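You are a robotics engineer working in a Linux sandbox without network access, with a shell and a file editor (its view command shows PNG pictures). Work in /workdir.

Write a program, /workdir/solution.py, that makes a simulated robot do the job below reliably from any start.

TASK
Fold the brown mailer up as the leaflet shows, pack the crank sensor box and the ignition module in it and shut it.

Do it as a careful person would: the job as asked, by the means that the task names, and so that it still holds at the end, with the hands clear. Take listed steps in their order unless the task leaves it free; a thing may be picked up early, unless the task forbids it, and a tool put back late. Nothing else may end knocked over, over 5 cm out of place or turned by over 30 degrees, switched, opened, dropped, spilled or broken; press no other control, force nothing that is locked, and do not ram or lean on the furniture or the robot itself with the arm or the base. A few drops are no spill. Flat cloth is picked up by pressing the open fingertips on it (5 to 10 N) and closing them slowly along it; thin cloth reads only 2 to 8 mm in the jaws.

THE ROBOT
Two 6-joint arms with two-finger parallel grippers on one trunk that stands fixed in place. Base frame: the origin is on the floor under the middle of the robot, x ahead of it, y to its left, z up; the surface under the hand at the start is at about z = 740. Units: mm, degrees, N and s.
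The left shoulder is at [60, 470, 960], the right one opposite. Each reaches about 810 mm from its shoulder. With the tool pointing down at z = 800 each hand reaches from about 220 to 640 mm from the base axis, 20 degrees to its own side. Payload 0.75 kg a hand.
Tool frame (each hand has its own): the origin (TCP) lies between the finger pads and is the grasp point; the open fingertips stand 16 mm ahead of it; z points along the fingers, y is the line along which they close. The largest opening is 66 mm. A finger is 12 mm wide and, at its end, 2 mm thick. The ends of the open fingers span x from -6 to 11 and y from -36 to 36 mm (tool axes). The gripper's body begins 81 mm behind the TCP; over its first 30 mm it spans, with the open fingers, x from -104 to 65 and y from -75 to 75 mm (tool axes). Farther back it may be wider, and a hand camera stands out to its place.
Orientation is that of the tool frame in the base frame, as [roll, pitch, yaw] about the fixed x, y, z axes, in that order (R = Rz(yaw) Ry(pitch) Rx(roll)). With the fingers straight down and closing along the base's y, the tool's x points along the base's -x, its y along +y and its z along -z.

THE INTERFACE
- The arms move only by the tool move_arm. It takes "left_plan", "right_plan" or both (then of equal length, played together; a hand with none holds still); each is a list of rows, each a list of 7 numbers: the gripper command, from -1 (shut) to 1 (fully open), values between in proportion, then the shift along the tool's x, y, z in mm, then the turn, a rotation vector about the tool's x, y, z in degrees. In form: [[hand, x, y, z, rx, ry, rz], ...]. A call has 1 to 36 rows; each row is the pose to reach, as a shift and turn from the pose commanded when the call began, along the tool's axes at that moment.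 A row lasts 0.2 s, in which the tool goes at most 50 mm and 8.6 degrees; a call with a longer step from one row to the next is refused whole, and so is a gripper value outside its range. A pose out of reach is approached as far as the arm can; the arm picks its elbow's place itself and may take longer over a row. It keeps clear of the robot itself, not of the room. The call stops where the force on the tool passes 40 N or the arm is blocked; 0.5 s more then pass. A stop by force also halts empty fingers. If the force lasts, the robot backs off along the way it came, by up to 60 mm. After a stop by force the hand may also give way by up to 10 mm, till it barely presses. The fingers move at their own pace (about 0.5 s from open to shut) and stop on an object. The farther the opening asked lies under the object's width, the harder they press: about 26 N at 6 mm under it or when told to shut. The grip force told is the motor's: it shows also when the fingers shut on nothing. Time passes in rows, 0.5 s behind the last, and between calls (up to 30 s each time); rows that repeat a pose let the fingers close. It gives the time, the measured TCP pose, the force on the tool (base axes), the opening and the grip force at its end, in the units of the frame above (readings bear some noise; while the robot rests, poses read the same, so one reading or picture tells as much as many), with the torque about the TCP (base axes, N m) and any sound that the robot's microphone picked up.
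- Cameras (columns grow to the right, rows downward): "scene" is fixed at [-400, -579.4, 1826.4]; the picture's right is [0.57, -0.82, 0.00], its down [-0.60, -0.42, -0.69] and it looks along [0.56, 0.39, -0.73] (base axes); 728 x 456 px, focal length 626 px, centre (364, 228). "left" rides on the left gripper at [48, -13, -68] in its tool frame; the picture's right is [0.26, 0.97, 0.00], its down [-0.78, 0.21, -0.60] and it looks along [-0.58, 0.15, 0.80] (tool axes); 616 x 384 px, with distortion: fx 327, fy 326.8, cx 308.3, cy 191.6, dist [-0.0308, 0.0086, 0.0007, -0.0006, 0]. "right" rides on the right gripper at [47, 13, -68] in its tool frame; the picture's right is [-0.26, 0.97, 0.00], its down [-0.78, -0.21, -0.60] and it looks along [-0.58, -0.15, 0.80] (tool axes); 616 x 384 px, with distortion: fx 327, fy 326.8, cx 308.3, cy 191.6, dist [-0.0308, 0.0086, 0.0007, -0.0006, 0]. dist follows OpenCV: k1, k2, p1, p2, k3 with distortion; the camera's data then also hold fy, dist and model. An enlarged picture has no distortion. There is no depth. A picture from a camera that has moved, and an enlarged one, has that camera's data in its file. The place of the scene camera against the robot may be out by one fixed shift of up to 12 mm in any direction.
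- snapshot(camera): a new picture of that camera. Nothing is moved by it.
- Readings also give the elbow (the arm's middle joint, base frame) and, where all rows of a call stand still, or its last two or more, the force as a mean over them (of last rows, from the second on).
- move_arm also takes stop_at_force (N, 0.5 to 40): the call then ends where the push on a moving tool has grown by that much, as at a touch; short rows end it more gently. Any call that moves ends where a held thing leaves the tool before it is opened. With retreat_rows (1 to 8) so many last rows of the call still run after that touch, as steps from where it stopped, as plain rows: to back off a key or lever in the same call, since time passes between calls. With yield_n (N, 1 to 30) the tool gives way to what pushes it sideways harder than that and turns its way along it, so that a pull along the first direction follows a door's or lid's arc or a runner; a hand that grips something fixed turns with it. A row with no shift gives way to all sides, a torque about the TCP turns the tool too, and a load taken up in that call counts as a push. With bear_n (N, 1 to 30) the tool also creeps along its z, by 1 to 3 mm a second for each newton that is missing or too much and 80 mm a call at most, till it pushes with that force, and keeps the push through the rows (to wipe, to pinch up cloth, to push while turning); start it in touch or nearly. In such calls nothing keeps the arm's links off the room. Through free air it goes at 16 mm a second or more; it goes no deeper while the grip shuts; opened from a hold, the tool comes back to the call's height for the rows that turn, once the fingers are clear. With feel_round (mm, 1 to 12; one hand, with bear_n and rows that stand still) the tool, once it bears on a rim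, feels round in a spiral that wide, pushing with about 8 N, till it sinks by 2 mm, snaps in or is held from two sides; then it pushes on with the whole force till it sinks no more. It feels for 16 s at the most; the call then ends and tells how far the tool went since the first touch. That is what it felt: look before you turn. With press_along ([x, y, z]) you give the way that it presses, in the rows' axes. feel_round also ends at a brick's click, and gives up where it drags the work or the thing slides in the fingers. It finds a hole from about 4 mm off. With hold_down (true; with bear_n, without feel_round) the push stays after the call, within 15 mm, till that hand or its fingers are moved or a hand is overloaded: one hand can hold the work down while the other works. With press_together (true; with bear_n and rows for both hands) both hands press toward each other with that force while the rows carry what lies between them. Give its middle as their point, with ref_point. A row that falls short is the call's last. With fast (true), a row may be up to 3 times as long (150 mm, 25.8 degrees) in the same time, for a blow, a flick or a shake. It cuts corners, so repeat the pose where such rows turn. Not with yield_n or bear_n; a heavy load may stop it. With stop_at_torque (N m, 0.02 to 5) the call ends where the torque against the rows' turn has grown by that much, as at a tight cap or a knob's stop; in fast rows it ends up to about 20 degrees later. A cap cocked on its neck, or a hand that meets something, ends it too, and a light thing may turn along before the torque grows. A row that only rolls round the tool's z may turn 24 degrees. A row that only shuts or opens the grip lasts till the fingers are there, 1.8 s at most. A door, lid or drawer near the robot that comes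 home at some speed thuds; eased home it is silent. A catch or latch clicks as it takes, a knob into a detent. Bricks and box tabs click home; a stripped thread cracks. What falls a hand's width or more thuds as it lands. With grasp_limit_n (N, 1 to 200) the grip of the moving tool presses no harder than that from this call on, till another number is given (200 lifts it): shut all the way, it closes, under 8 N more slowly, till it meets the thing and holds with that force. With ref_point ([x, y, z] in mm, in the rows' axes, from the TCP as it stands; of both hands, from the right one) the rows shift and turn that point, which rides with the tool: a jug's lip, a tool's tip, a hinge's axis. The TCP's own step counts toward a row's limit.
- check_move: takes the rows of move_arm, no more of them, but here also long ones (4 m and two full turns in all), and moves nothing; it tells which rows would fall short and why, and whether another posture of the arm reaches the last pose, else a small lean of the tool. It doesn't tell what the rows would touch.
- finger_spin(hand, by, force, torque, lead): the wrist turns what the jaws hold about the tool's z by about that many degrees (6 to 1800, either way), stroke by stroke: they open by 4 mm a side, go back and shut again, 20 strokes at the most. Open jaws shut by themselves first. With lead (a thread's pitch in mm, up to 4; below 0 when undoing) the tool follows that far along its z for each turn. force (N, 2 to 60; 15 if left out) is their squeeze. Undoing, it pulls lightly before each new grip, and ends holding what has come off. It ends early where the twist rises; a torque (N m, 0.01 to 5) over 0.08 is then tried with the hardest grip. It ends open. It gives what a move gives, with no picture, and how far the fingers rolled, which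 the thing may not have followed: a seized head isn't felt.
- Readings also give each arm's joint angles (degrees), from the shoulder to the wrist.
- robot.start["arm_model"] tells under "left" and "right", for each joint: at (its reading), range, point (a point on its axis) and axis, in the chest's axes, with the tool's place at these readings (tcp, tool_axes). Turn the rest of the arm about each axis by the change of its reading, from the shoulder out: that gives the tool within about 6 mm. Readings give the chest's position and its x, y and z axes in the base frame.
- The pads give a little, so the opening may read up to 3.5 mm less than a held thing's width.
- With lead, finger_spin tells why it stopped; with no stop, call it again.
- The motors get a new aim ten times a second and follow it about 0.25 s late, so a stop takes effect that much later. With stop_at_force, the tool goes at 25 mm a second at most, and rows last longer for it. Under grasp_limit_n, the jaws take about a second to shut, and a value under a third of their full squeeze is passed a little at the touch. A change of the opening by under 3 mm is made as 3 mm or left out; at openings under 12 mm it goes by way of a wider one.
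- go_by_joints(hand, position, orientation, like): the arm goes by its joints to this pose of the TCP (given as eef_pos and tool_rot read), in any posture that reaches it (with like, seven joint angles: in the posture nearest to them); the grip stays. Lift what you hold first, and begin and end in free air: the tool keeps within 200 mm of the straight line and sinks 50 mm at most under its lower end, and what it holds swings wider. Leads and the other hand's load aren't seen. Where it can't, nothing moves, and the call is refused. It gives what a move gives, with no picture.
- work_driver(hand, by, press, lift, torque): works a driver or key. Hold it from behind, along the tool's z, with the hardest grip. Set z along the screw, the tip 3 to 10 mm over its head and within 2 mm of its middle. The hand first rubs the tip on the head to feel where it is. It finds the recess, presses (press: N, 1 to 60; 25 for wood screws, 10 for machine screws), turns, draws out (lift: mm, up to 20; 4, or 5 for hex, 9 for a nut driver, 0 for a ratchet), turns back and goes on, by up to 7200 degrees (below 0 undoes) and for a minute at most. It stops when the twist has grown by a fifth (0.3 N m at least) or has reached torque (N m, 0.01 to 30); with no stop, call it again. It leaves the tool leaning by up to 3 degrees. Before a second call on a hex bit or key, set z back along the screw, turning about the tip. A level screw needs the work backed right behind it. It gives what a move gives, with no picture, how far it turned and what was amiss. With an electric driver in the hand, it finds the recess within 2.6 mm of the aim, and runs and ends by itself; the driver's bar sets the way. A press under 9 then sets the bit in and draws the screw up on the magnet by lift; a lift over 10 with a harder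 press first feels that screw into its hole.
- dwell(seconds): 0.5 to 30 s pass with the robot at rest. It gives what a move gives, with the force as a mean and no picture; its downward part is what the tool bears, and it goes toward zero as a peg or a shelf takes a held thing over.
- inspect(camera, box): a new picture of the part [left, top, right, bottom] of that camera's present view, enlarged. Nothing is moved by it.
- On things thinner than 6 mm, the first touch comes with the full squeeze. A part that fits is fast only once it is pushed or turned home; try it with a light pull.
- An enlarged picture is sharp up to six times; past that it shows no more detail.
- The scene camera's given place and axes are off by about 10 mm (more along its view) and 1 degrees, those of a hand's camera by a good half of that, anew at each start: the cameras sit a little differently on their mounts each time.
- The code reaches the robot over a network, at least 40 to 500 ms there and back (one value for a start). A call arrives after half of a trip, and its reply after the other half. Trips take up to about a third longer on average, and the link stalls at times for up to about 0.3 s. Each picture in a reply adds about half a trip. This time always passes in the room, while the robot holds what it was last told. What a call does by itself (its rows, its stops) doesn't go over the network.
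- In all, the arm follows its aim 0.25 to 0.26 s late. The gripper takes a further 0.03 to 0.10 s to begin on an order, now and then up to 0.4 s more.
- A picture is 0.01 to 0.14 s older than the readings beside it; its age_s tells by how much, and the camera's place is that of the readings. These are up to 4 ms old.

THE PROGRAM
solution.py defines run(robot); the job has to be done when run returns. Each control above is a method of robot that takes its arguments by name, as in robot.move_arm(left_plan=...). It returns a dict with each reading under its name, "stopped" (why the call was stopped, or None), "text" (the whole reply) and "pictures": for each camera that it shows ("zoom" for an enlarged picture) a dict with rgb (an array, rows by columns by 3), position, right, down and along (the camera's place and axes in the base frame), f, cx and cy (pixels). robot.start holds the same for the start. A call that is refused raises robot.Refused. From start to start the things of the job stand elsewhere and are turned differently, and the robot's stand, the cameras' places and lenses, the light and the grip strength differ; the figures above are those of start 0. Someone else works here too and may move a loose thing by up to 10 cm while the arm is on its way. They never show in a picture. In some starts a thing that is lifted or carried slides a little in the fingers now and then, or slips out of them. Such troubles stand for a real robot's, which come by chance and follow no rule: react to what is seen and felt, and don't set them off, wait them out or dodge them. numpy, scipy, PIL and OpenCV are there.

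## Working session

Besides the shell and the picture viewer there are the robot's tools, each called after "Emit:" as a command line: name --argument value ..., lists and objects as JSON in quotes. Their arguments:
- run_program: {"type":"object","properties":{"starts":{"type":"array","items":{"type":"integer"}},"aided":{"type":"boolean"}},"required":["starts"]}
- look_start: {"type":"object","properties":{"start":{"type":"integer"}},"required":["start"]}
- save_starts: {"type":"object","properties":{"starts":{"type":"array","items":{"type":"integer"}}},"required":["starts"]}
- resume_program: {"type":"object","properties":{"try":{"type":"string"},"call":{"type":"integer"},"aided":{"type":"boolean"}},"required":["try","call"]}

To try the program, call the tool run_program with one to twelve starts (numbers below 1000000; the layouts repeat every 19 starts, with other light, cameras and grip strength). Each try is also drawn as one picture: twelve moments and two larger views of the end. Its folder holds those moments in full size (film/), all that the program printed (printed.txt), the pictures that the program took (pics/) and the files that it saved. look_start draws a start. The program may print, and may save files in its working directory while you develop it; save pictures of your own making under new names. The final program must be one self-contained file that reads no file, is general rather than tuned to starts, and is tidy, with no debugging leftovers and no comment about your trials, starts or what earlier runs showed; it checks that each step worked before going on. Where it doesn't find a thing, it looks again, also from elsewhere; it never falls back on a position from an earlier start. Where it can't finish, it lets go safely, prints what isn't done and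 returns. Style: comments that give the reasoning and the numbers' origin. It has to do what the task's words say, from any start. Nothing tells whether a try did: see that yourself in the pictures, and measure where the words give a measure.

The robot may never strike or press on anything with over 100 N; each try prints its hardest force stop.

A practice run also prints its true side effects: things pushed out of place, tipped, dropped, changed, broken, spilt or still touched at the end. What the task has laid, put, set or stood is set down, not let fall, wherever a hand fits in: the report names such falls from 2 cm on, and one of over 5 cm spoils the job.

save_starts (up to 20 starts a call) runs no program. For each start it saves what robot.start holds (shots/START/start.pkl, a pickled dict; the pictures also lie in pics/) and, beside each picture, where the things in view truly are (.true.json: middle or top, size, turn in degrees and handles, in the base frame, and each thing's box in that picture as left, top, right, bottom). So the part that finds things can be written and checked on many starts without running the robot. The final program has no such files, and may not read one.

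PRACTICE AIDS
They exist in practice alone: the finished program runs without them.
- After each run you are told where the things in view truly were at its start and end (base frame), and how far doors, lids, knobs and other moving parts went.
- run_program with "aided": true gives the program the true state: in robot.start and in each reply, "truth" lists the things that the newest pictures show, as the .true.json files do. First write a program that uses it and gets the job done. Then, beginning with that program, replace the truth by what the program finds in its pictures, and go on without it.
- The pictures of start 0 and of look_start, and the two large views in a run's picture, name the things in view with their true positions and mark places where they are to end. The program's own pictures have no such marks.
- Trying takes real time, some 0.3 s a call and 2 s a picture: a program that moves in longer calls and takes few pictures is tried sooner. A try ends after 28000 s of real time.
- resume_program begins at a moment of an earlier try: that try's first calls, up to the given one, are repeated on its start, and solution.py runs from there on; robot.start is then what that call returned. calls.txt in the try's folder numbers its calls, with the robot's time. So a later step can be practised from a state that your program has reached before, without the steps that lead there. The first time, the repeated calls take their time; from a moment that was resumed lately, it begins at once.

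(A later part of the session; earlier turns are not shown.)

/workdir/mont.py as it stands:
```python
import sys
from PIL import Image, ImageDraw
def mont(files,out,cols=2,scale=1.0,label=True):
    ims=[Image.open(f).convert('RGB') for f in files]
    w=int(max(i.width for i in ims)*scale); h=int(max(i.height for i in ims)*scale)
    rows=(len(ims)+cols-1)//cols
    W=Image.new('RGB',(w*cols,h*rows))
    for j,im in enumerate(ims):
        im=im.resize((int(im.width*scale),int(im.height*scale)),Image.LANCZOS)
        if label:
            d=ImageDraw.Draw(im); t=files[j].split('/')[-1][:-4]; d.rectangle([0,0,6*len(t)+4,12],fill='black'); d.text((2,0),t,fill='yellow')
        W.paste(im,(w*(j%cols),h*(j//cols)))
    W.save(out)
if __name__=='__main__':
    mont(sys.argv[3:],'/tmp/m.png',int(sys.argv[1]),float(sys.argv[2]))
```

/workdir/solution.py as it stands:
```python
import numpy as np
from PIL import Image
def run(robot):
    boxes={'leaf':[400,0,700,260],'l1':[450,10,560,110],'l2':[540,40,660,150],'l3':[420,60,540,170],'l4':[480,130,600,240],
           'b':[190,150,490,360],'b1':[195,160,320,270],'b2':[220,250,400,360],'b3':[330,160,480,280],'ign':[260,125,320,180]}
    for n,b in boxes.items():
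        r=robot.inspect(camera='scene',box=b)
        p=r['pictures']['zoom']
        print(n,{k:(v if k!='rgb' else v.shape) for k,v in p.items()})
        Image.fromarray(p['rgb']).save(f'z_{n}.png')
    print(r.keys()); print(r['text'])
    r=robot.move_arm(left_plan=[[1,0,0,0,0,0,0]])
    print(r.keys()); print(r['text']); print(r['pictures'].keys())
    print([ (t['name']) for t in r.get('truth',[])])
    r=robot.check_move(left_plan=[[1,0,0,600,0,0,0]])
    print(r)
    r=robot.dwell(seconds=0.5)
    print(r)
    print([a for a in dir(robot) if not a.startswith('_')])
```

View /tmp/m.png

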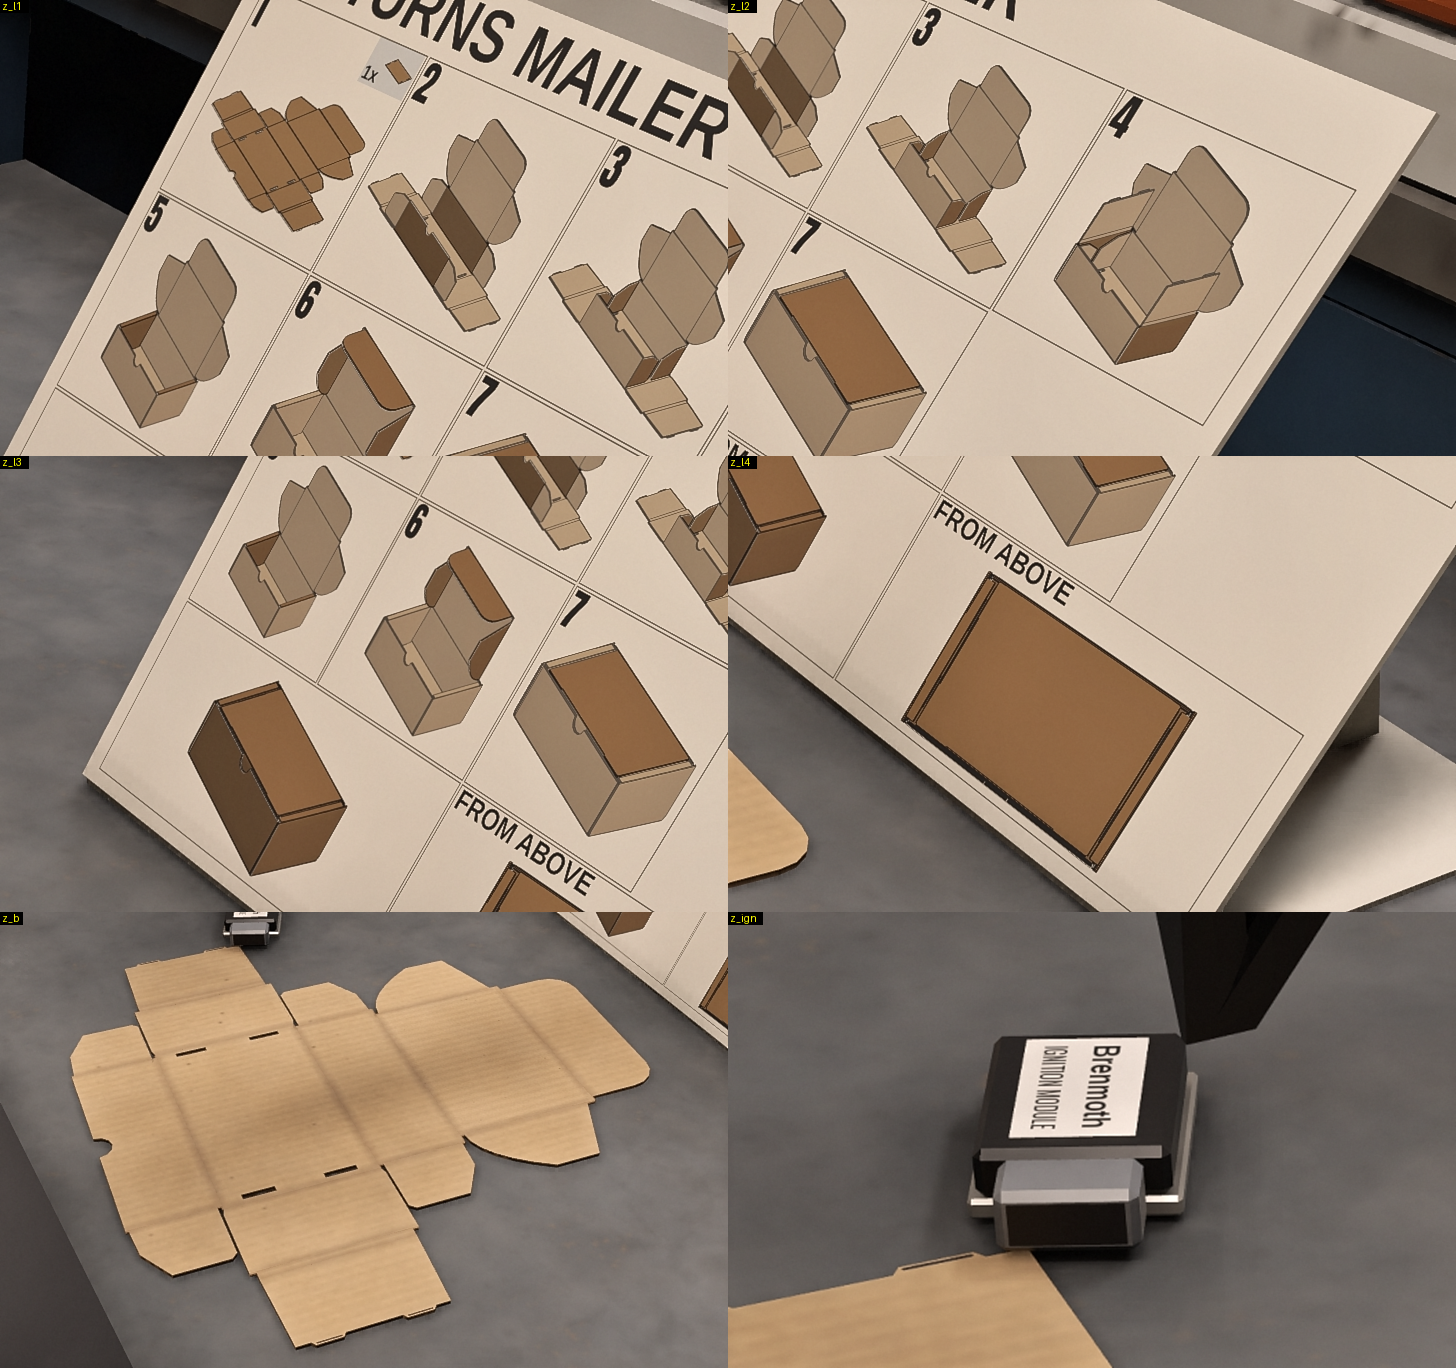

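```bash
cd /workdir; mkdir -p dev; cat > dev/lib0.py <<'EOF'
import numpy as np, pickle, cv2
from PIL import Image
from scipy.spatial.transform import Rotation as Rot
np.set_printoptions(precision=1,suppress=True,linewidth=200)
A=lambda *v: np.array(v,float)
unit=lambda v: np.asarray(v,float)/np.linalg.norm(v)
def rotv(v): return Rot.from_rotvec(v,degrees=True).as_matrix()
def logr(R): return Rot.from_matrix(R).as_rotvec(degrees=True)
def rpy(r): return Rot.from_euler('xyz',r,degrees=True).as_matrix()
def to_rpy(R): return Rot.from_matrix(R).as_euler('xyz',degrees=True)
def frame(z,y=None,x=None):
    z=unit(z)
    if y is not None:
        y=np.asarray(y,float); y=unit(y-z*(y@z)); x=np.cross(y,z)
    else:
        x=np.asarray(x,float); x=unit(x-z*(x@z)); y=np.cross(z,x)
    return np.column_stack([x,y,z])
DOWN=np.diag([-1.,1,-1])
class Rig:
    def __init__(s,robot):
        s.r=robot; s.last=robot.start; s.log=[]
        s.cmd={}; s.g={}
        for h in('left','right'):
            s.cmd[h]=s.read(h); s.g[h]=s.last[h+'_gripper_width']/33-1
    def read(s,h): return A(*s.last[h+'_eef_pos']),rpy(s.last[h+'_tool_rot'])
    def force(s,h): return A(*s.last[h+'_ft_force'])
    def note(s,r):
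        if 'left_eef_pos' in r: s.last=r
        return r
    def joints(s,h,p,R,like=None):
        kw={} if like is None else dict(like=like)
        s.note(s.r.go_by_joints(hand=h,position=list(map(float,p)),orientation=list(map(float,to_rpy(R))),**kw)); s.cmd[h]=(A(*p),R)
    def move(s,left=None,right=None,step=40,turn=8,hold=0,**kw):
        """each: list of (p,R,g) waypoints (None keeps), same count"""
        P={h:w for h,w in(('left',left),('right',right)) if w is not None}
        P={h:([w] if isinstance(w,tuple) else w) for h,w in P.items()}
        n=max(len(w) for w in P.values())
        cur={h:(*s.cmd[h],s.g[h]) for h in P}; rows={h:[] for h in P}
        for i in range(n):
            nx={}
            for h,w in P.items():
                t=w[min(i,len(w)-1)]; t=tuple(t)+(None,)*(3-len(t))
                nx[h]=tuple(c if v is None else (np.asarray(v,float) if j<2 else v) for j,(v,c) in enumerate(zip(t,cur[h])))
            k=max(max(1,int(np.ceil(np.linalg.norm(nx[h][0]-cur[h][0])/step)),int(np.ceil(np.linalg.norm(logr(cur[h][1].T@nx[h][1]))/turn))) for h in P)
            for h in P:
                a,b=cur[h],nx[h]; w=logr(a[1].T@b[1])
                for j in range(1,k+1):
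                    f=j/k; rows[h].append((a[0]+f*(b[0]-a[0]),a[1]@rotv(w*f),a[2]+f*(b[2]-a[2])))
            cur=nx
        for h in P: rows[h]+=[rows[h][-1]]*hold
        N=len(next(iter(rows.values())))
        for i in range(0,N,20 if N>36 else 36):
            args={}
            for h in P:
                p0,R0=s.cmd[h]; ch=rows[h][i:i+(20 if N>36 else 36)]
                args[h+'_plan']=[[float(np.clip(g,-1,1)),*map(float,R0.T@(p-p0)),*map(float,logr(R0.T@R))] for p,R,g in ch]
            r=s.note(s.r.move_arm(**args,**kw))
            for h in P:
                p,R,g=rows[h][i:i+(20 if N>36 else 36)][-1]; s.cmd[h]=(p,R); s.g[h]=g
            extra={k:v for k,v in r.items() if not any(t in k for t in('eef_pos','tool_rot','ft_','mean force','gripper_','joint angles','elbow','chest','time','text','truth','pictures','stopped','allow a turn'))}
            if extra: print('   extra',extra)
            if r['stopped']:
                print('   STOP',r['stopped'])
                for h in P: s.cmd[h]=s.read(h)
                break
        return r
    def st(s,tag,hs=('left','right')):
        o=f"{tag:10s} t={s.last['time']:.0f}"
        for h in hs:
            p,R=s.read(h); o+=f" | {h[0].upper()} p={p} e={p-s.cmd[h][0]} r={logr(R@s.cmd[h][1].T)} F={s.force(h)} w={s.last[h+'_gripper_width']}"
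        print(o)
    def truth(s,r=None):
        r=r or s.last
        return {t['name'].replace('brown mailer ',''):t for t in r.get('truth',[])}
    def angles(s,tag='',r=None):
        T=s.truth(r); o=''
        for n,t in sorted(T.items()):
            if 'now' in t and abs(t['now'])>0.5: o+=' '+''.join(w[0] for w in n.split()).upper()+f"={t['now']:.0f}"
        b=T.get('brown mailer')
        print(f'   [{tag}]',(b['centre'],b['yaw'],b['tilt']) if b else None,o)
    def snap(s,cam,name=None,box=None):
        r=s.r.snapshot(camera=cam) if box is None else s.r.inspect(camera=cam,box=[int(v) for v in box])
        p=r['pictures'][cam if box is None else 'zoom']
        if name:
            Image.fromarray(p['rgb']).save(name+'.png')
            pickle.dump(dict(pic=p,last={k:v for k,v in s.last.items() if k!='pictures'},truth=r.get('truth'),cmd=s.cmd),open(name+'.pkl','wb'))
        s.lastpic=r
        return p
    def zoom(s,name,c,half):
        p=s.scene if hasattr(s,'scene') else s.r.start['pictures'].get('scene') or s.snap('scene')
        s.scene=p
        d=A(*c)-p['position']; z=d@p['along']; u=p['cx']+p['f']*(d@p['right'])/z; v=p['cy']+p['f']*(d@p['down'])/z; h=half*p['f']/z
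        return s.snap('scene',name,[max(0,u-h*1.6),max(0,v-h),min(728,u+h*1.6),min(456,v+h)])
EOF
cat > dev/e1.py <<'EOF'
def run(robot):
    G=Rig(robot)
    sc=robot.start['pictures']['scene']
    G.joints('right',A(300,-250,1000),DOWN)
    G.st('j')
    G.move(right=(A(450,-480,1000),DOWN)); G.st('m')
    c=A(380,150,850)
    v=unit(c+A(0,0,40)-sc['position'])
    z=unit(A(0,0,-1)-v*(v@A(0,0,-1)))
    for nm,R in(('x',frame(z,x=-v)),('y',frame(z,y=v))):
        try: G.joints('left',c,R)
        except robot.Refused as e: print(e); continue
        G.st(nm); print(G.last['left_joint angles'])
        for g in(1,-1):
            G.move(left=(None,None,g),hold=3); G.st(nm)
            G.zoom(f'g_{nm}{g}',c-z*45,75)
            G.snap('left',f'h_{nm}{g}')
        G.zoom(f'g_{nm}all',c-z*100,170)
EOF
cat dev/lib0.py dev/e1.py > solution.py
```

```text
(no output)
```

Emit:
run_program --starts '[15]'

```text
start 15: the program ran to its end; ended at 20 s after 18 calls; force stops 0; side effects: none; picture: runs/003_start15/film.png
truly, at the start (base frame, mm): brown mailer middle [306.0, -51.0, 741.0], turned -96.0 degrees; crank sensor box middle [462.0, -374.0, 749.0], turned -118.0 degrees; brown mailer inside top [310.0, -51.0, 743.0], turned -96.0 degrees; ignition module middle [339.0, 277.0, 748.0], turned -137.0 degrees; brown mailer right back ear middle [377.0, -173.0, 741.0], turned to 0.0 degrees (shut 90.0, open 0.0); brown mailer right lid wing middle [463.0, -174.0, 741.0], turned to 0.0 degrees (shut 90.0, open 0.0); brown mailer right wall top middle [288.0, -210.0, 741.0], turned to 0.0 degrees (shut 90.0, open 0.0); brown mailer right inner wall middle [284.0, -244.0, 741.0], turned to 0.0 degrees (shut 90.0, open 0.0); brown mailer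 right outer wall middle [292.0, -175.0, 741.0], turned to -0.0 degrees (shut 90.0, open 0.0); brown mailer lid middle [474.0, -70.0, 741.0], turned to -0.0 degrees (shut 90.0, open 0.0); brown mailer back wall middle [391.0, -60.0, 741.0], turned to -0.0 degrees (shut 90.0, open 0.0); brown mailer tuck flap middle [554.0, -78.0, 741.0], turned to -0.0 degrees (shut 90.0, open 0.0); brown mailer left front ear middle [235.0, 71.0, 741.0], turned to -0.0 degrees (shut 90.0, open 0.0); brown mailer left outer wall middle [319.0, 73.0, 741.0], turned to -0.0 degrees (shut 90.0, open 0.0); brown mailer left wall top middle [323.0, 108.0, 741.0], turned to 0.0 degrees (shut 90.0, open 0.0); brown mailer left inner wall middle [327.0, 142.0, 741.0], turned to 0.0 degrees (shut 90.0, open 0.0)
truly, at the end (base frame, mm): brown mailer middle [306.0, -51.0, 741.0], turned -96.0 degrees; crank sensor box middle [462.0, -374.0, 749.0], turned -118.0 degrees; brown mailer inside top [310.0, -51.0, 743.0], turned -96.0 degrees; ignition module middle [339.0, 277.0, 748.0], turned -137.0 degrees; brown mailer left inner wall middle [327.0, 142.0, 741.0], turned to 0.0 degrees (shut 90.0, open 0.0); brown mailer left wall top middle [323.0, 108.0, 741.0], turned to 0.0 degrees (shut 90.0, open 0.0); brown mailer left outer wall middle [319.0, 73.0, 741.0], turned to -0.0 degrees (shut 90.0, open 0.0); brown mailer left back ear middle [402.0, 53.0, 741.0], turned to 0.0 degrees (shut 90.0, open 0.0); brown mailer left lid wing middle [486.0, 35.0, 741.0], turned to 0.0 degrees (shut 90.0, open 0.0); brown mailer left front ear middle [235.0, 71.0, 741.0], turned to -0.0 degrees (shut 90.0, open 0.0); brown mailer back wall middle [391.0, -60.0, 741.0], turned to -0.0 degrees (shut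 90.0, open 0.0); brown mailer lid middle [474.0, -70.0, 741.0], turned to -0.0 degrees (shut 90.0, open 0.0); brown mailer front wall middle [221.0, -42.0, 741.0], turned to 0.0 degrees (shut 90.0, open 0.0); brown mailer tuck flap middle [554.0, -78.0, 741.0], turned to -0.0 degrees (shut 90.0, open 0.0); leaflet middle [711.0, 55.0, 873.0], turned -70.0 degrees; brown mailer right back ear middle [377.0, -173.0, 741.0], turned to 0.0 degrees (shut 90.0, open 0.0)
truly, parts that move: brown mailer right back ear turns from 90 (shut) to 0 (open) degrees: 0 at the start, 0 to 0 on the way, 0 at the end; brown mailer right lid wing turns from 90 (shut) to 0 (open) degrees: 0 at the start, 0 to 0 on the way, 0 at the end; brown mailer right wall top turns from 90 (shut) to 0 (open) degrees: 0 at the start, 0 to 0 on the way, 0 at the end; brown mailer right inner wall turns from 90 (shut) to 0 (open) degrees: 0 at the start, 0 to 0 on the way, 0 at the end; brown mailer right outer wall turns from 90 (shut) to 0 (open) degrees: -0 at the start, -0 to -0 on the way, -0 at the end; brown mailer lid turns from 90 (shut) to 0 (open) degrees: -0 at the start, -0 to -0 on the way, -0 at the end; brown mailer back wall turns from 90 (shut) to 0 (open) degrees: -0 at the start, -0 to -0 on the way, -0 at the end; brown mailer tuck flap turns from 90 (shut) to 0 (open) degrees: -0 at the start, -0 to -0 on the way, -0 at the end
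j          t=1 | L p=[ 274.8   92.2 1069.6] e=[0.2 0.1 0. ] r=[0. 0. 0.] F=[ 1.5 -1.3 -0.2] w=65.9 | R p=[ 301.1 -250.5  992.9] e=[ 1.1 -0.5 -7.1] r=[-0.9  1.   0.1] F=[ 3.   2.1 -0.2] w=65.9
m          t=4 | L p=[ 274.8   92.2 1069.6] e=[0.2 0.1 0. ] r=[0. 0. 0.] F=[ 0.2 -0.1  0.5] w=65.9 | R p=[ 445.3 -479.   993.1] e=[-4.7  1.  -6.9] r=[ 0.   1.1 -0.3] F=[-4.  -0.3  0.1] w=65.9
x          t=6 | L p=[377.4 150.  846.6] e=[-2.6  0.  -3.4] r=[ 0.4  0.2 -0.8] F=[ 0.3 -1.2  1. ] w=65.9 | R p=[ 445.8 -479.   993.2] e=[-4.2  1.  -6.8] r=[ 0.   1.1 -0.2] F=[-4.2 -0.2 -0.9] w=65.9
[36.0, 23.2, 0.0, 104.3, 30.1, 46.2, 95.8]
x          t=7 | L p=[377.2 150.  846.4] e=[-2.8  0.  -3.6] r=[ 0.3  0.2 -0.7] F=[ 1.2 -0.1  0.7] w=65.9 | R p=[ 445.8 -479.   993.2] e=[-4.2  1.  -6.8] r=[ 0.   1.1 -0.2] F=[-2.6  0.1 -0.8] w=65.9
x          t=10 | L p=[377.4 150.8 844.5] e=[-2.6  0.8 -5.5] r=[ 0.6  0.4 -0.3] F=[1.1 0.3 0.6] w=0.0 | R p=[ 445.8 -479.   993.2] e=[-4.2  1.  -6.8] r=[ 0.   1.1 -0.2] F=[-3.2  1.  -0.5] w=65.9
y          t=14 | L p=[376.7 151.  844.6] e=[-3.3  1.  -5.4] r=[ 0.7  0.7 -0.1] F=[-0.3 -1.1  0.4] w=0.0 | R p=[ 445.8 -479.   993.2] e=[-4.2  1.  -6.8] r=[ 0.   1.1 -0.2] F=[-2.8 -0.6 -0.9] w=65.9
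[36.0, 23.4, 0.0, 104.4, 30.0, 46.1, 6.8]
y          t=16 | L p=[376.7 151.1 844.4] e=[-3.3  1.1 -5.6] r=[ 0.6  0.6 -0.3] F=[0.9 0.2 0.4] w=65.9 | R p=[ 445.8 -479.   993.2] e=[-4.2  1.  -6.8] r=[ 0.   1.1 -0.2] F=[-2.7  1.1 -1.2] w=65.9
y          t=19 | L p=[376.7 151.1 844.3] e=[-3.3  1.1 -5.7] r=[ 0.6  0.6 -0.3] F=[0.8 0.6 1. ] w=0.0 | R p=[ 445.8 -479.   993.2] e=[-4.2  1.  -6.8] r=[ 0.   1.1 -0.2] F=[-2.4  0.8 -1.5] w=65.9
```

```bash
cd /workdir/runs/003_start15; python3 ../../mont.py 2 1 g_x1.png g_x-1.png g_y1.png g_yall.png g_xall.png h_x-1.png
```

```text
(no output)
```

View /tmp/m.png

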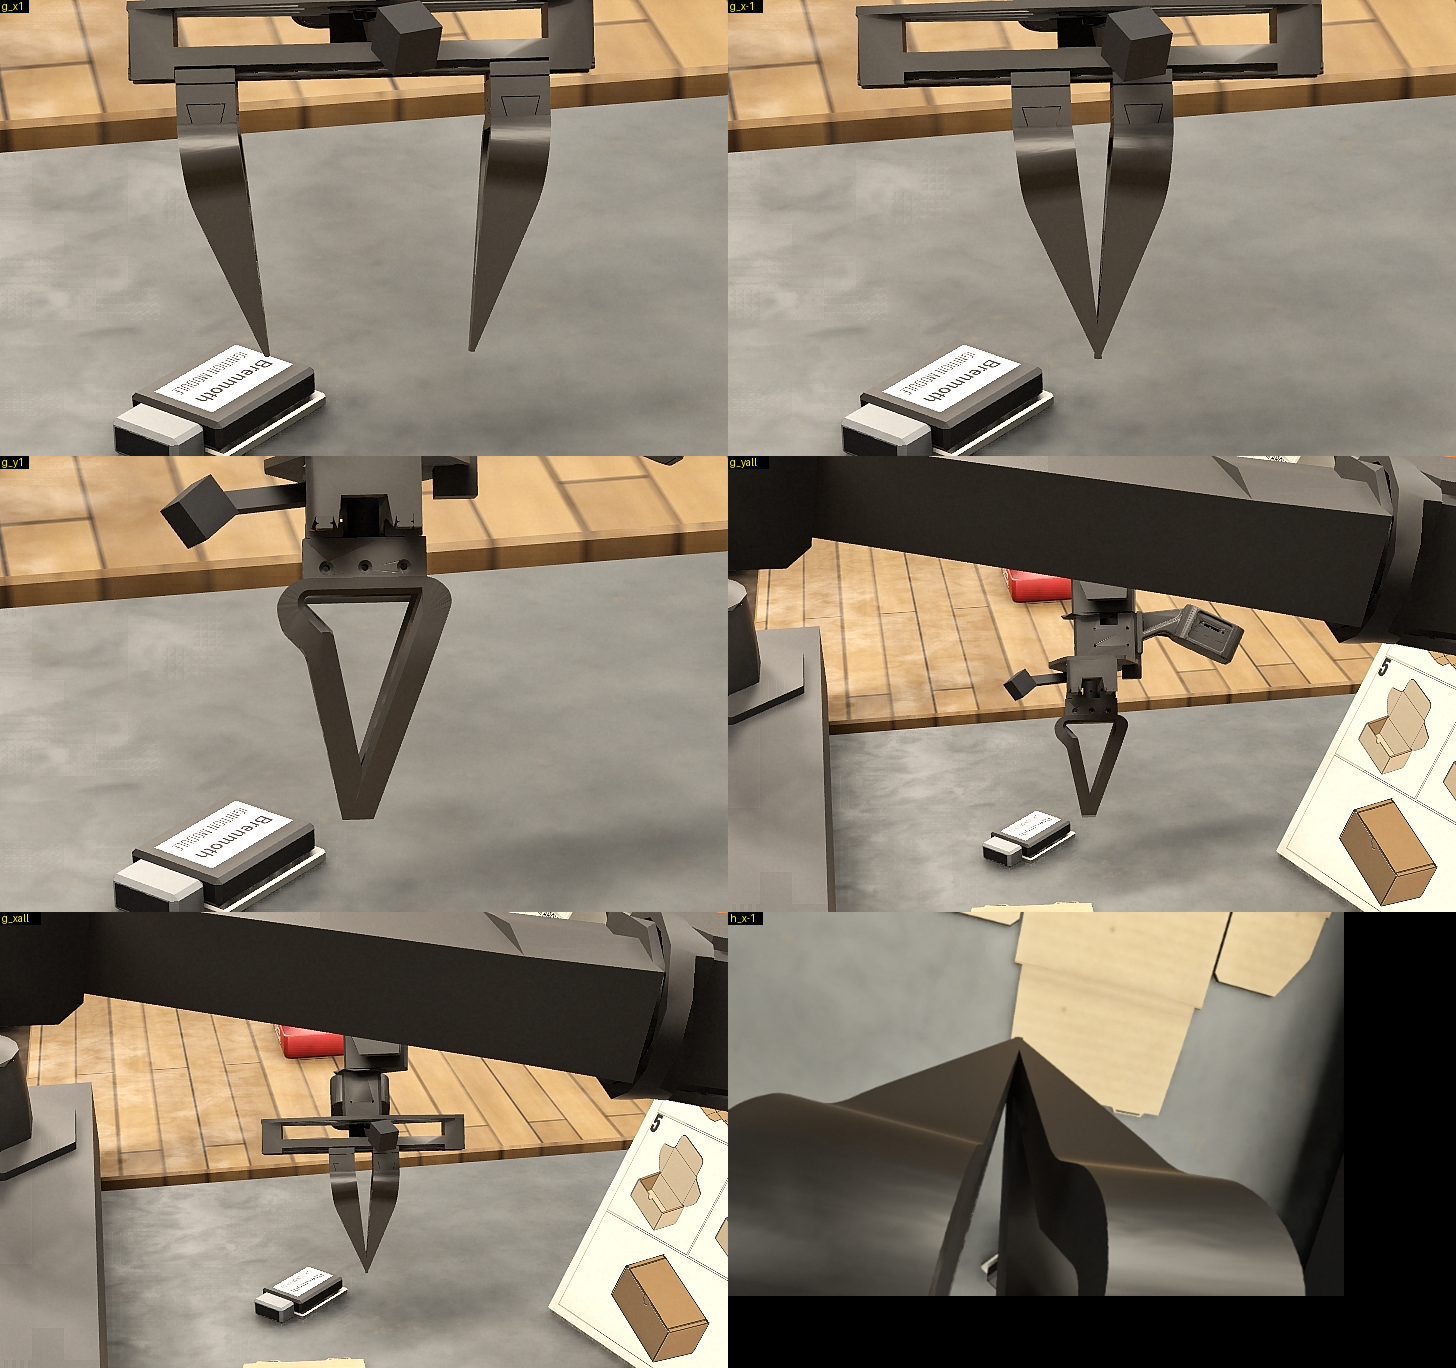

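```bash
cd /workdir; cat > dev/rect.py <<'EOF'
import numpy as np, cv2, json, sys
from PIL import Image
def load(p):
    c=json.load(open(p+'.json')); c={k:(np.array(v) if isinstance(v,list) else v) for k,v in c.items()}; c['rgb']=np.array(Image.open(p+'.png').convert('RGB')); return c
def proj(c,P):
    d=P-c['position']; z=d@c['along']; x=d@c['right']/z; y=d@c['down']/z
    if 'dist' in c:
        k1,k2,p1,p2,k3=c['dist']; r2=x*x+y*y; s=1+k1*r2+k2*r2*r2
        x,y=x*s+2*p1*x*y+p2*(r2+2*x*x),y*s+p1*(r2+2*y*y)+2*p2*x*y
    return np.stack([c['cx']+c['f']*x,c['cy']+c.get('fy',c['f'])*y],-1)
EOF
python3 - <<'EOF'
import sys,json; sys.path.insert(0,'dev')
from rect import *
# all truth in blank frame
import glob,collections
D=collections.defaultdict(list)
for i in range(19):
    T={}
    for c in ['scene','left','right']:
        for t in json.load(open(f'shots/{i}/pics/000_{c}.true.json'))['things']: T[t['name']]=t
    b=T['brown mailer']; c=np.array(b['centre'])
    # refine yaw from far parts
    a=np.radians(b['yaw']+90)
    for k in('brown mailer tuck flap','brown mailer lid'):
        if k in T:
            d=np.array(T[k]['centre'])-c; a=np.arctan2(d[1],d[0]); break
    R=np.array([[np.cos(a),-np.sin(a),0],[np.sin(a),np.cos(a),0],[0,0,1]])
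    for n,t in T.items():
        if 'pivot' in t:
            for k in('centre','pivot'): D[n[13:]+' '+k].append((np.array(t[k])-c)@R)
            if 'handles' in t: D[n[13:]+' handle'].append((np.array(t['handles'][0])-c)@R)
        if n=='leaflet': print(i,t)
for k in sorted(D):
    if not k.startswith('right'): print(k,np.round(np.mean(D[k],0),1),np.round(np.std(D[k],0),1),len(D[k]))
c=load('runs/002_start1/pics/006_zoom'); print(c['f'])
a=np.radians(-6.6); R=np.array([[np.cos(a),-np.sin(a),0],[np.sin(a),np.cos(a),0],[0,0,1]])
S=3
xs=np.arange(-140,300,1/S); ys=np.arange(245,-245,-1/S)
X,Y=np.meshgrid(xs,ys); P=np.stack([X,Y,0*X+2],-1)@R.T+[354,-11,741]
uv=proj(c,P).astype(np.float32)
im=cv2.remap(c['rgb'],uv[...,0],uv[...,1],cv2.INTER_CUBIC)
Image.fromarray(im).save('/tmp/r.png')
EOF
```

```text
back wall centre [85.6 -0.   0. ] [0.5 0.6 0. ] 18
back wall pivot [53.9  0.1  0. ] [0.5 0.4 0. ] 18
front wall centre [-85.4   0.    0.1] [0.5 0.7 0.3] 12
front wall pivot [-54.   -0.1   0.1] [0.4 0.6 0.3] 12
left back ear centre [ 83.9 113.8   0. ] [0.7 0.5 0. ] 17
left back ear handle [ 80.2 131.9   0. ] [0.8 0.4 0. ] 17
left back ear pivot [86.1 90.1  0. ] [0.6 0.5 0. ] 17
left front ear centre [-84.4 113.6   0.2] [0.8 0.7 0.4] 13
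left front ear handle [-80.5 131.9   0.2] [0.7 0.6 0.4] 13
left front ear pivot [-86.5  89.6   0.2] [0.7 0.7 0.4] 13
left inner wall centre [-3.000e-01  1.941e+02  1.000e-01] [1.1 0.3 0.2] 17
left inner wall handle [-3.000e-01  2.173e+02  1.000e-01] [1.1 0.3 0.2] 17
left inner wall pivot [-2.000e-01  1.629e+02  1.000e-01] [1.  0.3 0.2] 17
left lid wing centre [169.8 105.    0. ] [0.6 0.6 0. ] 13
left lid wing handle [180.2 127.9   0. ] [0.8 0.7 0. ] 13
left lid wing pivot [167.9  82.    0. ] [0.6 0.6 0. ] 13
left outer wall centre [-2.000e-01  1.249e+02  1.000e-01] [0.8 0.5 0.2] 18
left outer wall pivot [-0.2 93.3  0. ] [0.6 0.3 0. ] 18
left wall top centre [-3.000e-01  1.599e+02  1.000e-01] [1.  0.3 0.2] 17
left wall top pivot [-2.000e-01  1.563e+02  1.000e-01] [0.7 0.4 0.2] 17
lid centre [ 1.694e+02 -1.000e-01  0.000e+00] [0.4 0.3 0. ] 10
lid pivot [ 1.17e+02 -1.00e-01  0.00e+00] [0.5 0.3 0. ] 10
tuck flap centre [249.6   0.    0. ] [0.5 0.  0. ] 6
tuck flap handle [269.7   0.    0. ] [0.3 0.5 0. ] 6
tuck flap pivot [221.6   0.    0. ] [0.4 0.1 0. ] 6
1348.4
```

View /tmp/r.png

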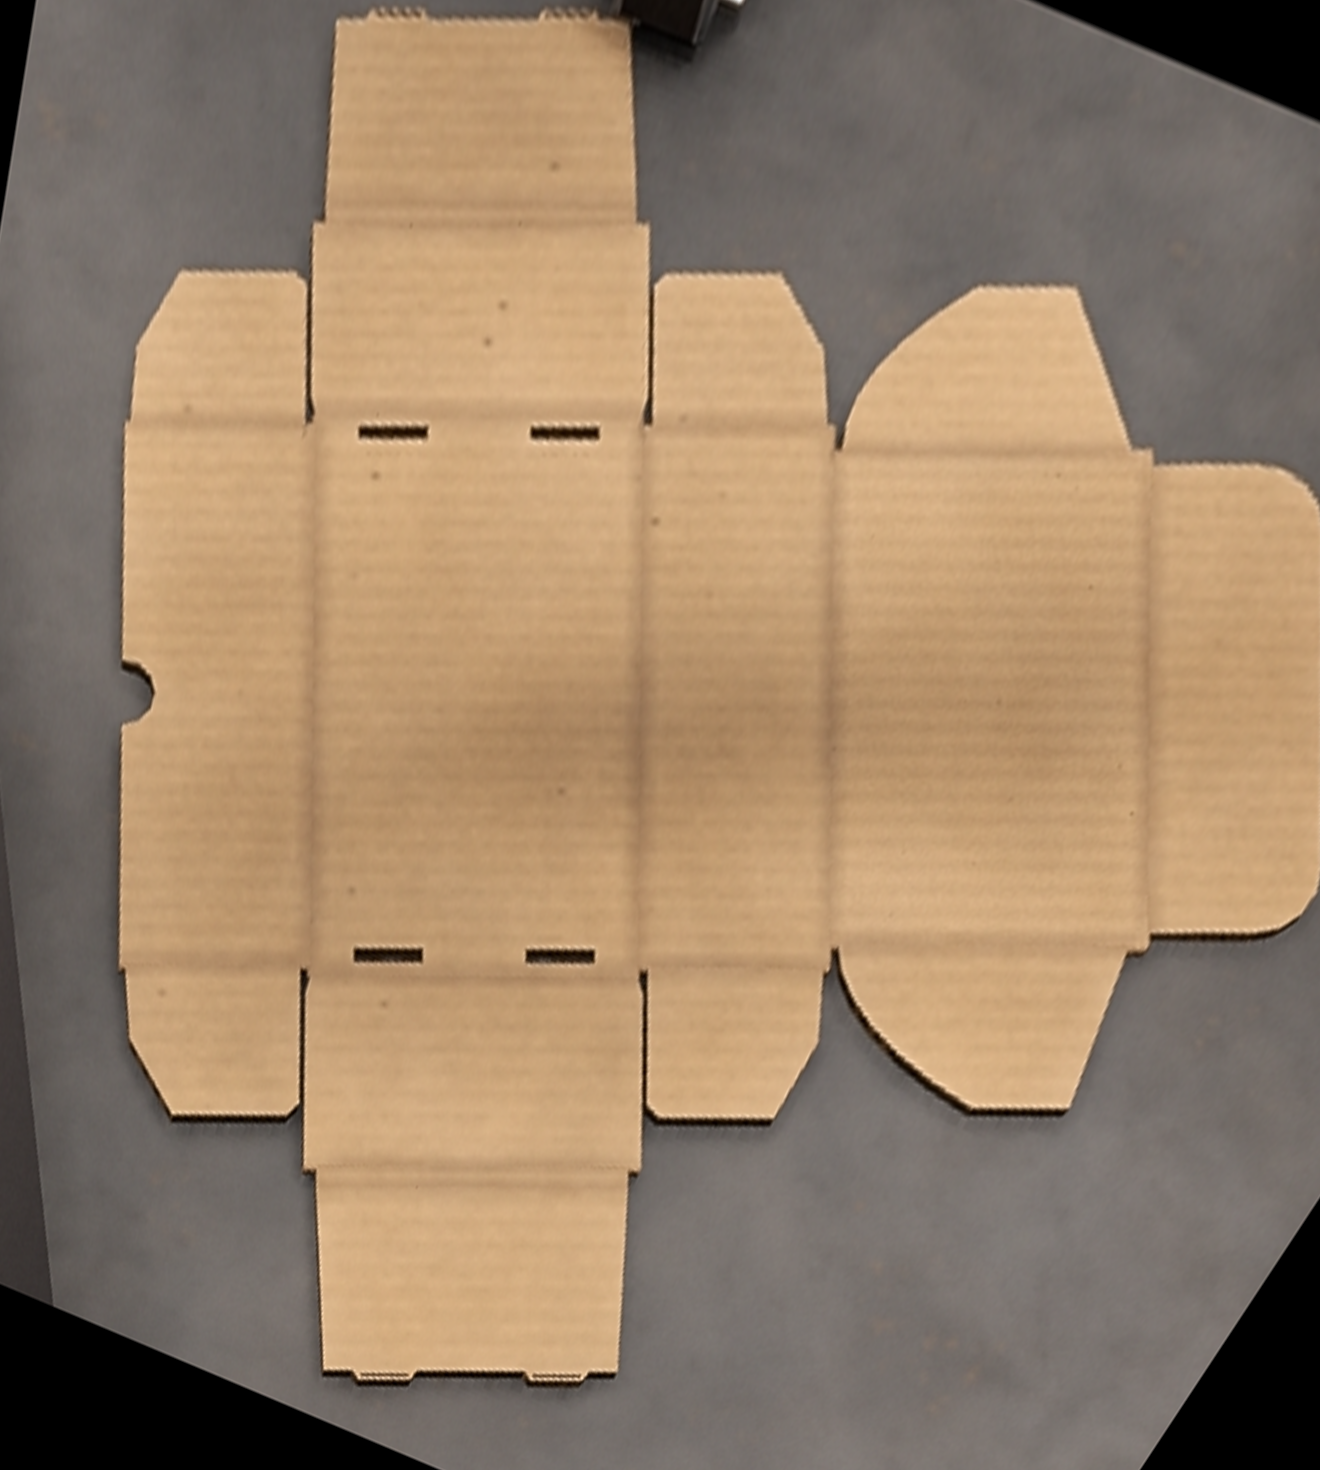

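```bash
cd /workdir; cat > dev/kin.py <<'EOF'
SIGN={'left':-1.,'right':1.}
QLO=A(-175,-104,2,-175,-105,-175); QHI=A(175,70,178,175,126,175)
def rx(a): c,s=np.cos(np.radians(a)),np.sin(np.radians(a)); return np.array([[1,0,0],[0,c,-s],[0,s,c]])
def ry(a): c,s=np.cos(np.radians(a)),np.sin(np.radians(a)); return np.array([[c,0,s],[0,1,0],[-s,0,c]])
def rz(a): c,s=np.cos(np.radians(a)),np.sin(np.radians(a)); return np.array([[c,-s,0],[s,c,0],[0,0,1]])
FLANGE=np.array([[0,0,1.],[0,1,0],[-1,0,0]])
def fk(h,q,full=False):
    s=SIGN[h]; p0=A(60,-470*s,960); R0=rz(s*q[0]); R1=R0@ry(q[1]); p1=p0+R1@A(60,0,300)
    R2=R1@ry(q[2]-90); p2=p1+R2@A(300,0,0); R3=R2@rx(s*q[3]); R4=R3@ry(q[4]); R5=R4@rx(s*q[5]); p=p2+R5@A(199.7,0,0)
    if full: return p,R5@FLANGE,[p0,p0,p1,p2,p2,p2],[s*A(0,0,1),R0[:,1],R0[:,1],s*R2[:,0],R3[:,1],s*R4[:,0]]
    return p,R5@FLANGE
def ik(h,p,R,flip=False):
    s=SIGN[h]; w=p-199.7*R[:,2]-A(60,-470*s,960); yaw=np.degrees(np.arctan2(w[1],w[0])); r=np.hypot(w[0],w[1]); d=np.hypot(r,w[2]); L=np.hypot(60,300)
    if d>L+300-0.5: return None
    a=np.degrees(np.arccos((L*L+d*d-300**2)/(2*L*d))); b=np.degrees(np.arccos((L*L+300**2-d*d)/(600*L))); o=np.degrees(np.arctan2(60,300))
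    q1=np.degrees(np.arctan2(r,w[2]))-a-o; q2=180-b+o
    M=(rz(yaw)@ry(q1+q2-90)).T@R@FLANGE.T
    q4=np.degrees(np.arccos(np.clip(M[0,0],-1,1))); q3=np.degrees(np.arctan2(M[1,0],-M[2,0])); q5=np.degrees(np.arctan2(M[0,1],M[0,2]))
    if flip: q4=-q4; q3=(q3+360)%360-180; q5=(q5+360)%360-180
    return A(s*yaw,q1,q2,s*q3,q4,s*q5)
def qof(r,h): return np.delete(np.array(r[h+'_joint angles'],float),2)
def jac(h,q):
    p,R,P,Z=fk(h,q,True); return np.array([np.r_[np.cross(z,p-o)*np.pi/180,z] for o,z in zip(P,Z)]).T
EOF
python3 - <<'EOF'
exec(open('dev/lib0.py').read()); exec(open('dev/kin.py').read())
for i in (0,3,7):
    s=pickle.load(open(f'shots/{i}/start.pkl','rb'))
    for h in SIGN:
        q=np.delete(np.array(s['arm_model'][h]['at']),2); p,R=fk(h,q); print(p-s[h+'_eef_pos'],logr(R@rpy(s[h+'_tool_rot']).T),ik(h,A(*s[h+'_eef_pos']),rpy(s[h+'_tool_rot']))-q)
d=pickle.load(open('runs/003_start15/h_x1.pkl','rb'))['last']; h='left'; q=qof(d,h); p,R=fk(h,q); print(p-d[h+'_eef_pos'],logr(R@rpy(d[h+'_tool_rot']).T),ik(h,A(*d[h+'_eef_pos']),rpy(d[h+'_tool_rot']))-q)
# camera mounts as told
np.set_printoptions(precision=3)
for i in range(4):
    s=pickle.load(open(f'shots/{i}/start.pkl','rb'))
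    for h in SIGN:
        c=s['pictures'][h]; R=rpy(s[h+'_tool_rot']); print(h,R.T@(c['position']-s[h+'_eef_pos']),R.T@c['right'],R.T@c['along'],c['f'],c['fy'],c['cx'],c['cy'],c['dist'][:2],c['rgb'].shape)
EOF
```

```text
[ 0.1 -0.2 -0. ] [0. 0. 0.] [ 0.  -0.2  0.4 -0.  -0.2 -0. ]
[0.4 0.1 0. ] [0.  0.1 0.1] [ 0.  -0.1  0.1 -0.1 -0.1  0.1]
[ 0.5 -0.3  0.2] [-0.  0.  0.] [ 0.  -0.1  0.2 -0.1 -0.1  0. ]
[-0.1  0.3 -0. ] [-0.   0.   0.1] [-0.  -0.1  0.1 -0.  -0.1  0.1]
[ 0.2 -0.2 -0. ] [ 0.  0. -0.] [ 0.  -0.1  0.1 -0.  -0.1  0. ]
[ 0.3  0.1 -0.2] [0.  0.  0.1] [ 0.  -0.1  0.1 -0.   0.   0.1]
[ 0.1 -0.  -0.4] [ 0.   0.1 -0. ] [ 0.  -0.1  0.1  0.  -0.1  0. ]
left [ 47.141 -12.212 -68.372] [0.256 0.967 0.001] [-0.576  0.152  0.803] 327.0 326.8 308.3 191.6 [-0.031  0.009] (384, 616, 3)
right [ 48.248  12.283 -66.8  ] [-0.256  0.967  0.001] [-0.576 -0.153  0.803] 327.0 326.8 308.3 191.6 [-0.031  0.009] (384, 616, 3)
left [ 46.784 -12.529 -68.407] [ 0.256  0.967 -0.003] [-0.575  0.155  0.803] 327.0 326.8 308.3 191.6 [-0.031  0.009] (384, 616, 3)
right [ 48.459  12.573 -66.584] [-0.255  0.967 -0.003] [-0.576 -0.15   0.804] 327.0 326.8 308.3 191.6 [-0.031  0.009] (384, 616, 3)
left [ 47.082 -12.554 -68.179] [0.258 0.966 0.   ] [-0.576  0.154  0.803] 327.0 326.8 308.3 191.6 [-0.031  0.009] (384, 616, 3)
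right [ 48.359  12.682 -66.715] [-0.255  0.967  0.001] [-0.577 -0.153  0.802] 327.0 326.8 308.3 191.6 [-0.031  0.009] (384, 616, 3)
left [ 46.753 -12.424 -68.451] [0.257 0.966 0.001] [-0.577  0.153  0.802] 327.0 326.8 308.3 191.6 [-0.031  0.009] (384, 616, 3)
right [ 48.498  12.437 -66.764] [-0.255  0.967  0.   ] [-0.578 -0.152  0.802] 327.0 326.8 308.3 191.6 [-0.031  0.009] (384, 616, 3)
```

```bash
cd /workdir; cat > dev/e2.py <<'EOF'
PARK={'left':A(330,450,1000),'right':A(330,-450,1000)}
def run(robot):
    G=Rig(robot); rng=np.random.default_rng(3)
    b=G.truth()['brown mailer']; c=A(*b['centre'])
    G.move(left=(PARK['left'],DOWN),right=(PARK['right'],DOWN))
    G.snap('scene','scene')
    for h in SIGN:
        s=SIGN[h]; n=0
        while n<18:
            tilt=rng.uniform(0,55); az=s*rng.uniform(0,100); spin=rng.uniform(-90,90)
            R=rz(az)@ry(-tilt)@DOWN@rz(spin)
            ray=R@unit(A(-0.33,-0.09*s,0.94)); d=rng.uniform(170,330)
            cam=c+A(rng.uniform(-20,40),-s*rng.uniform(0,100),0)-ray*d
            p=cam-R@A(48,13*s,-68)
            q=ik(h,p,R)
            pts=[p+R@A(x,y,z) for x,y,z in[(0,36,16),(0,-36,16),(0,75,-81),(0,-75,-81),(-115,0,-110),(-115,0,-150),(65,0,-70),(0,0,-200)]]
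            if q is None or np.any(q<QLO+5) or np.any(q>QHI-5) or q[4]<20 or abs(q[3])>100 or abs(q[5])>150 or min(t[2] for t in pts)<790 or max(t[0] for t in pts)>520 or min(t[0] for t in pts if t[2]<960 or t is pts[0])<190 or ray[2]>-0.55: continue
            try: G.joints(h,p,R,like=list(map(float,np.insert(q,2,0))))
            except robot.Refused as e: print(e); continue
            G.note(robot.dwell(seconds=0.5))
            G.snap(h,f'{h}{n:02d}'); n+=1
        G.move(**{h:(None,None,-1)},hold=3); G.note(robot.dwell(seconds=0.5)); G.snap(h,f'shut_{h}')
        G.joints(h,PARK[h],DOWN)
EOF
cat dev/lib0.py dev/kin.py dev/e2.py > solution.py
```

```text
(no output)
```

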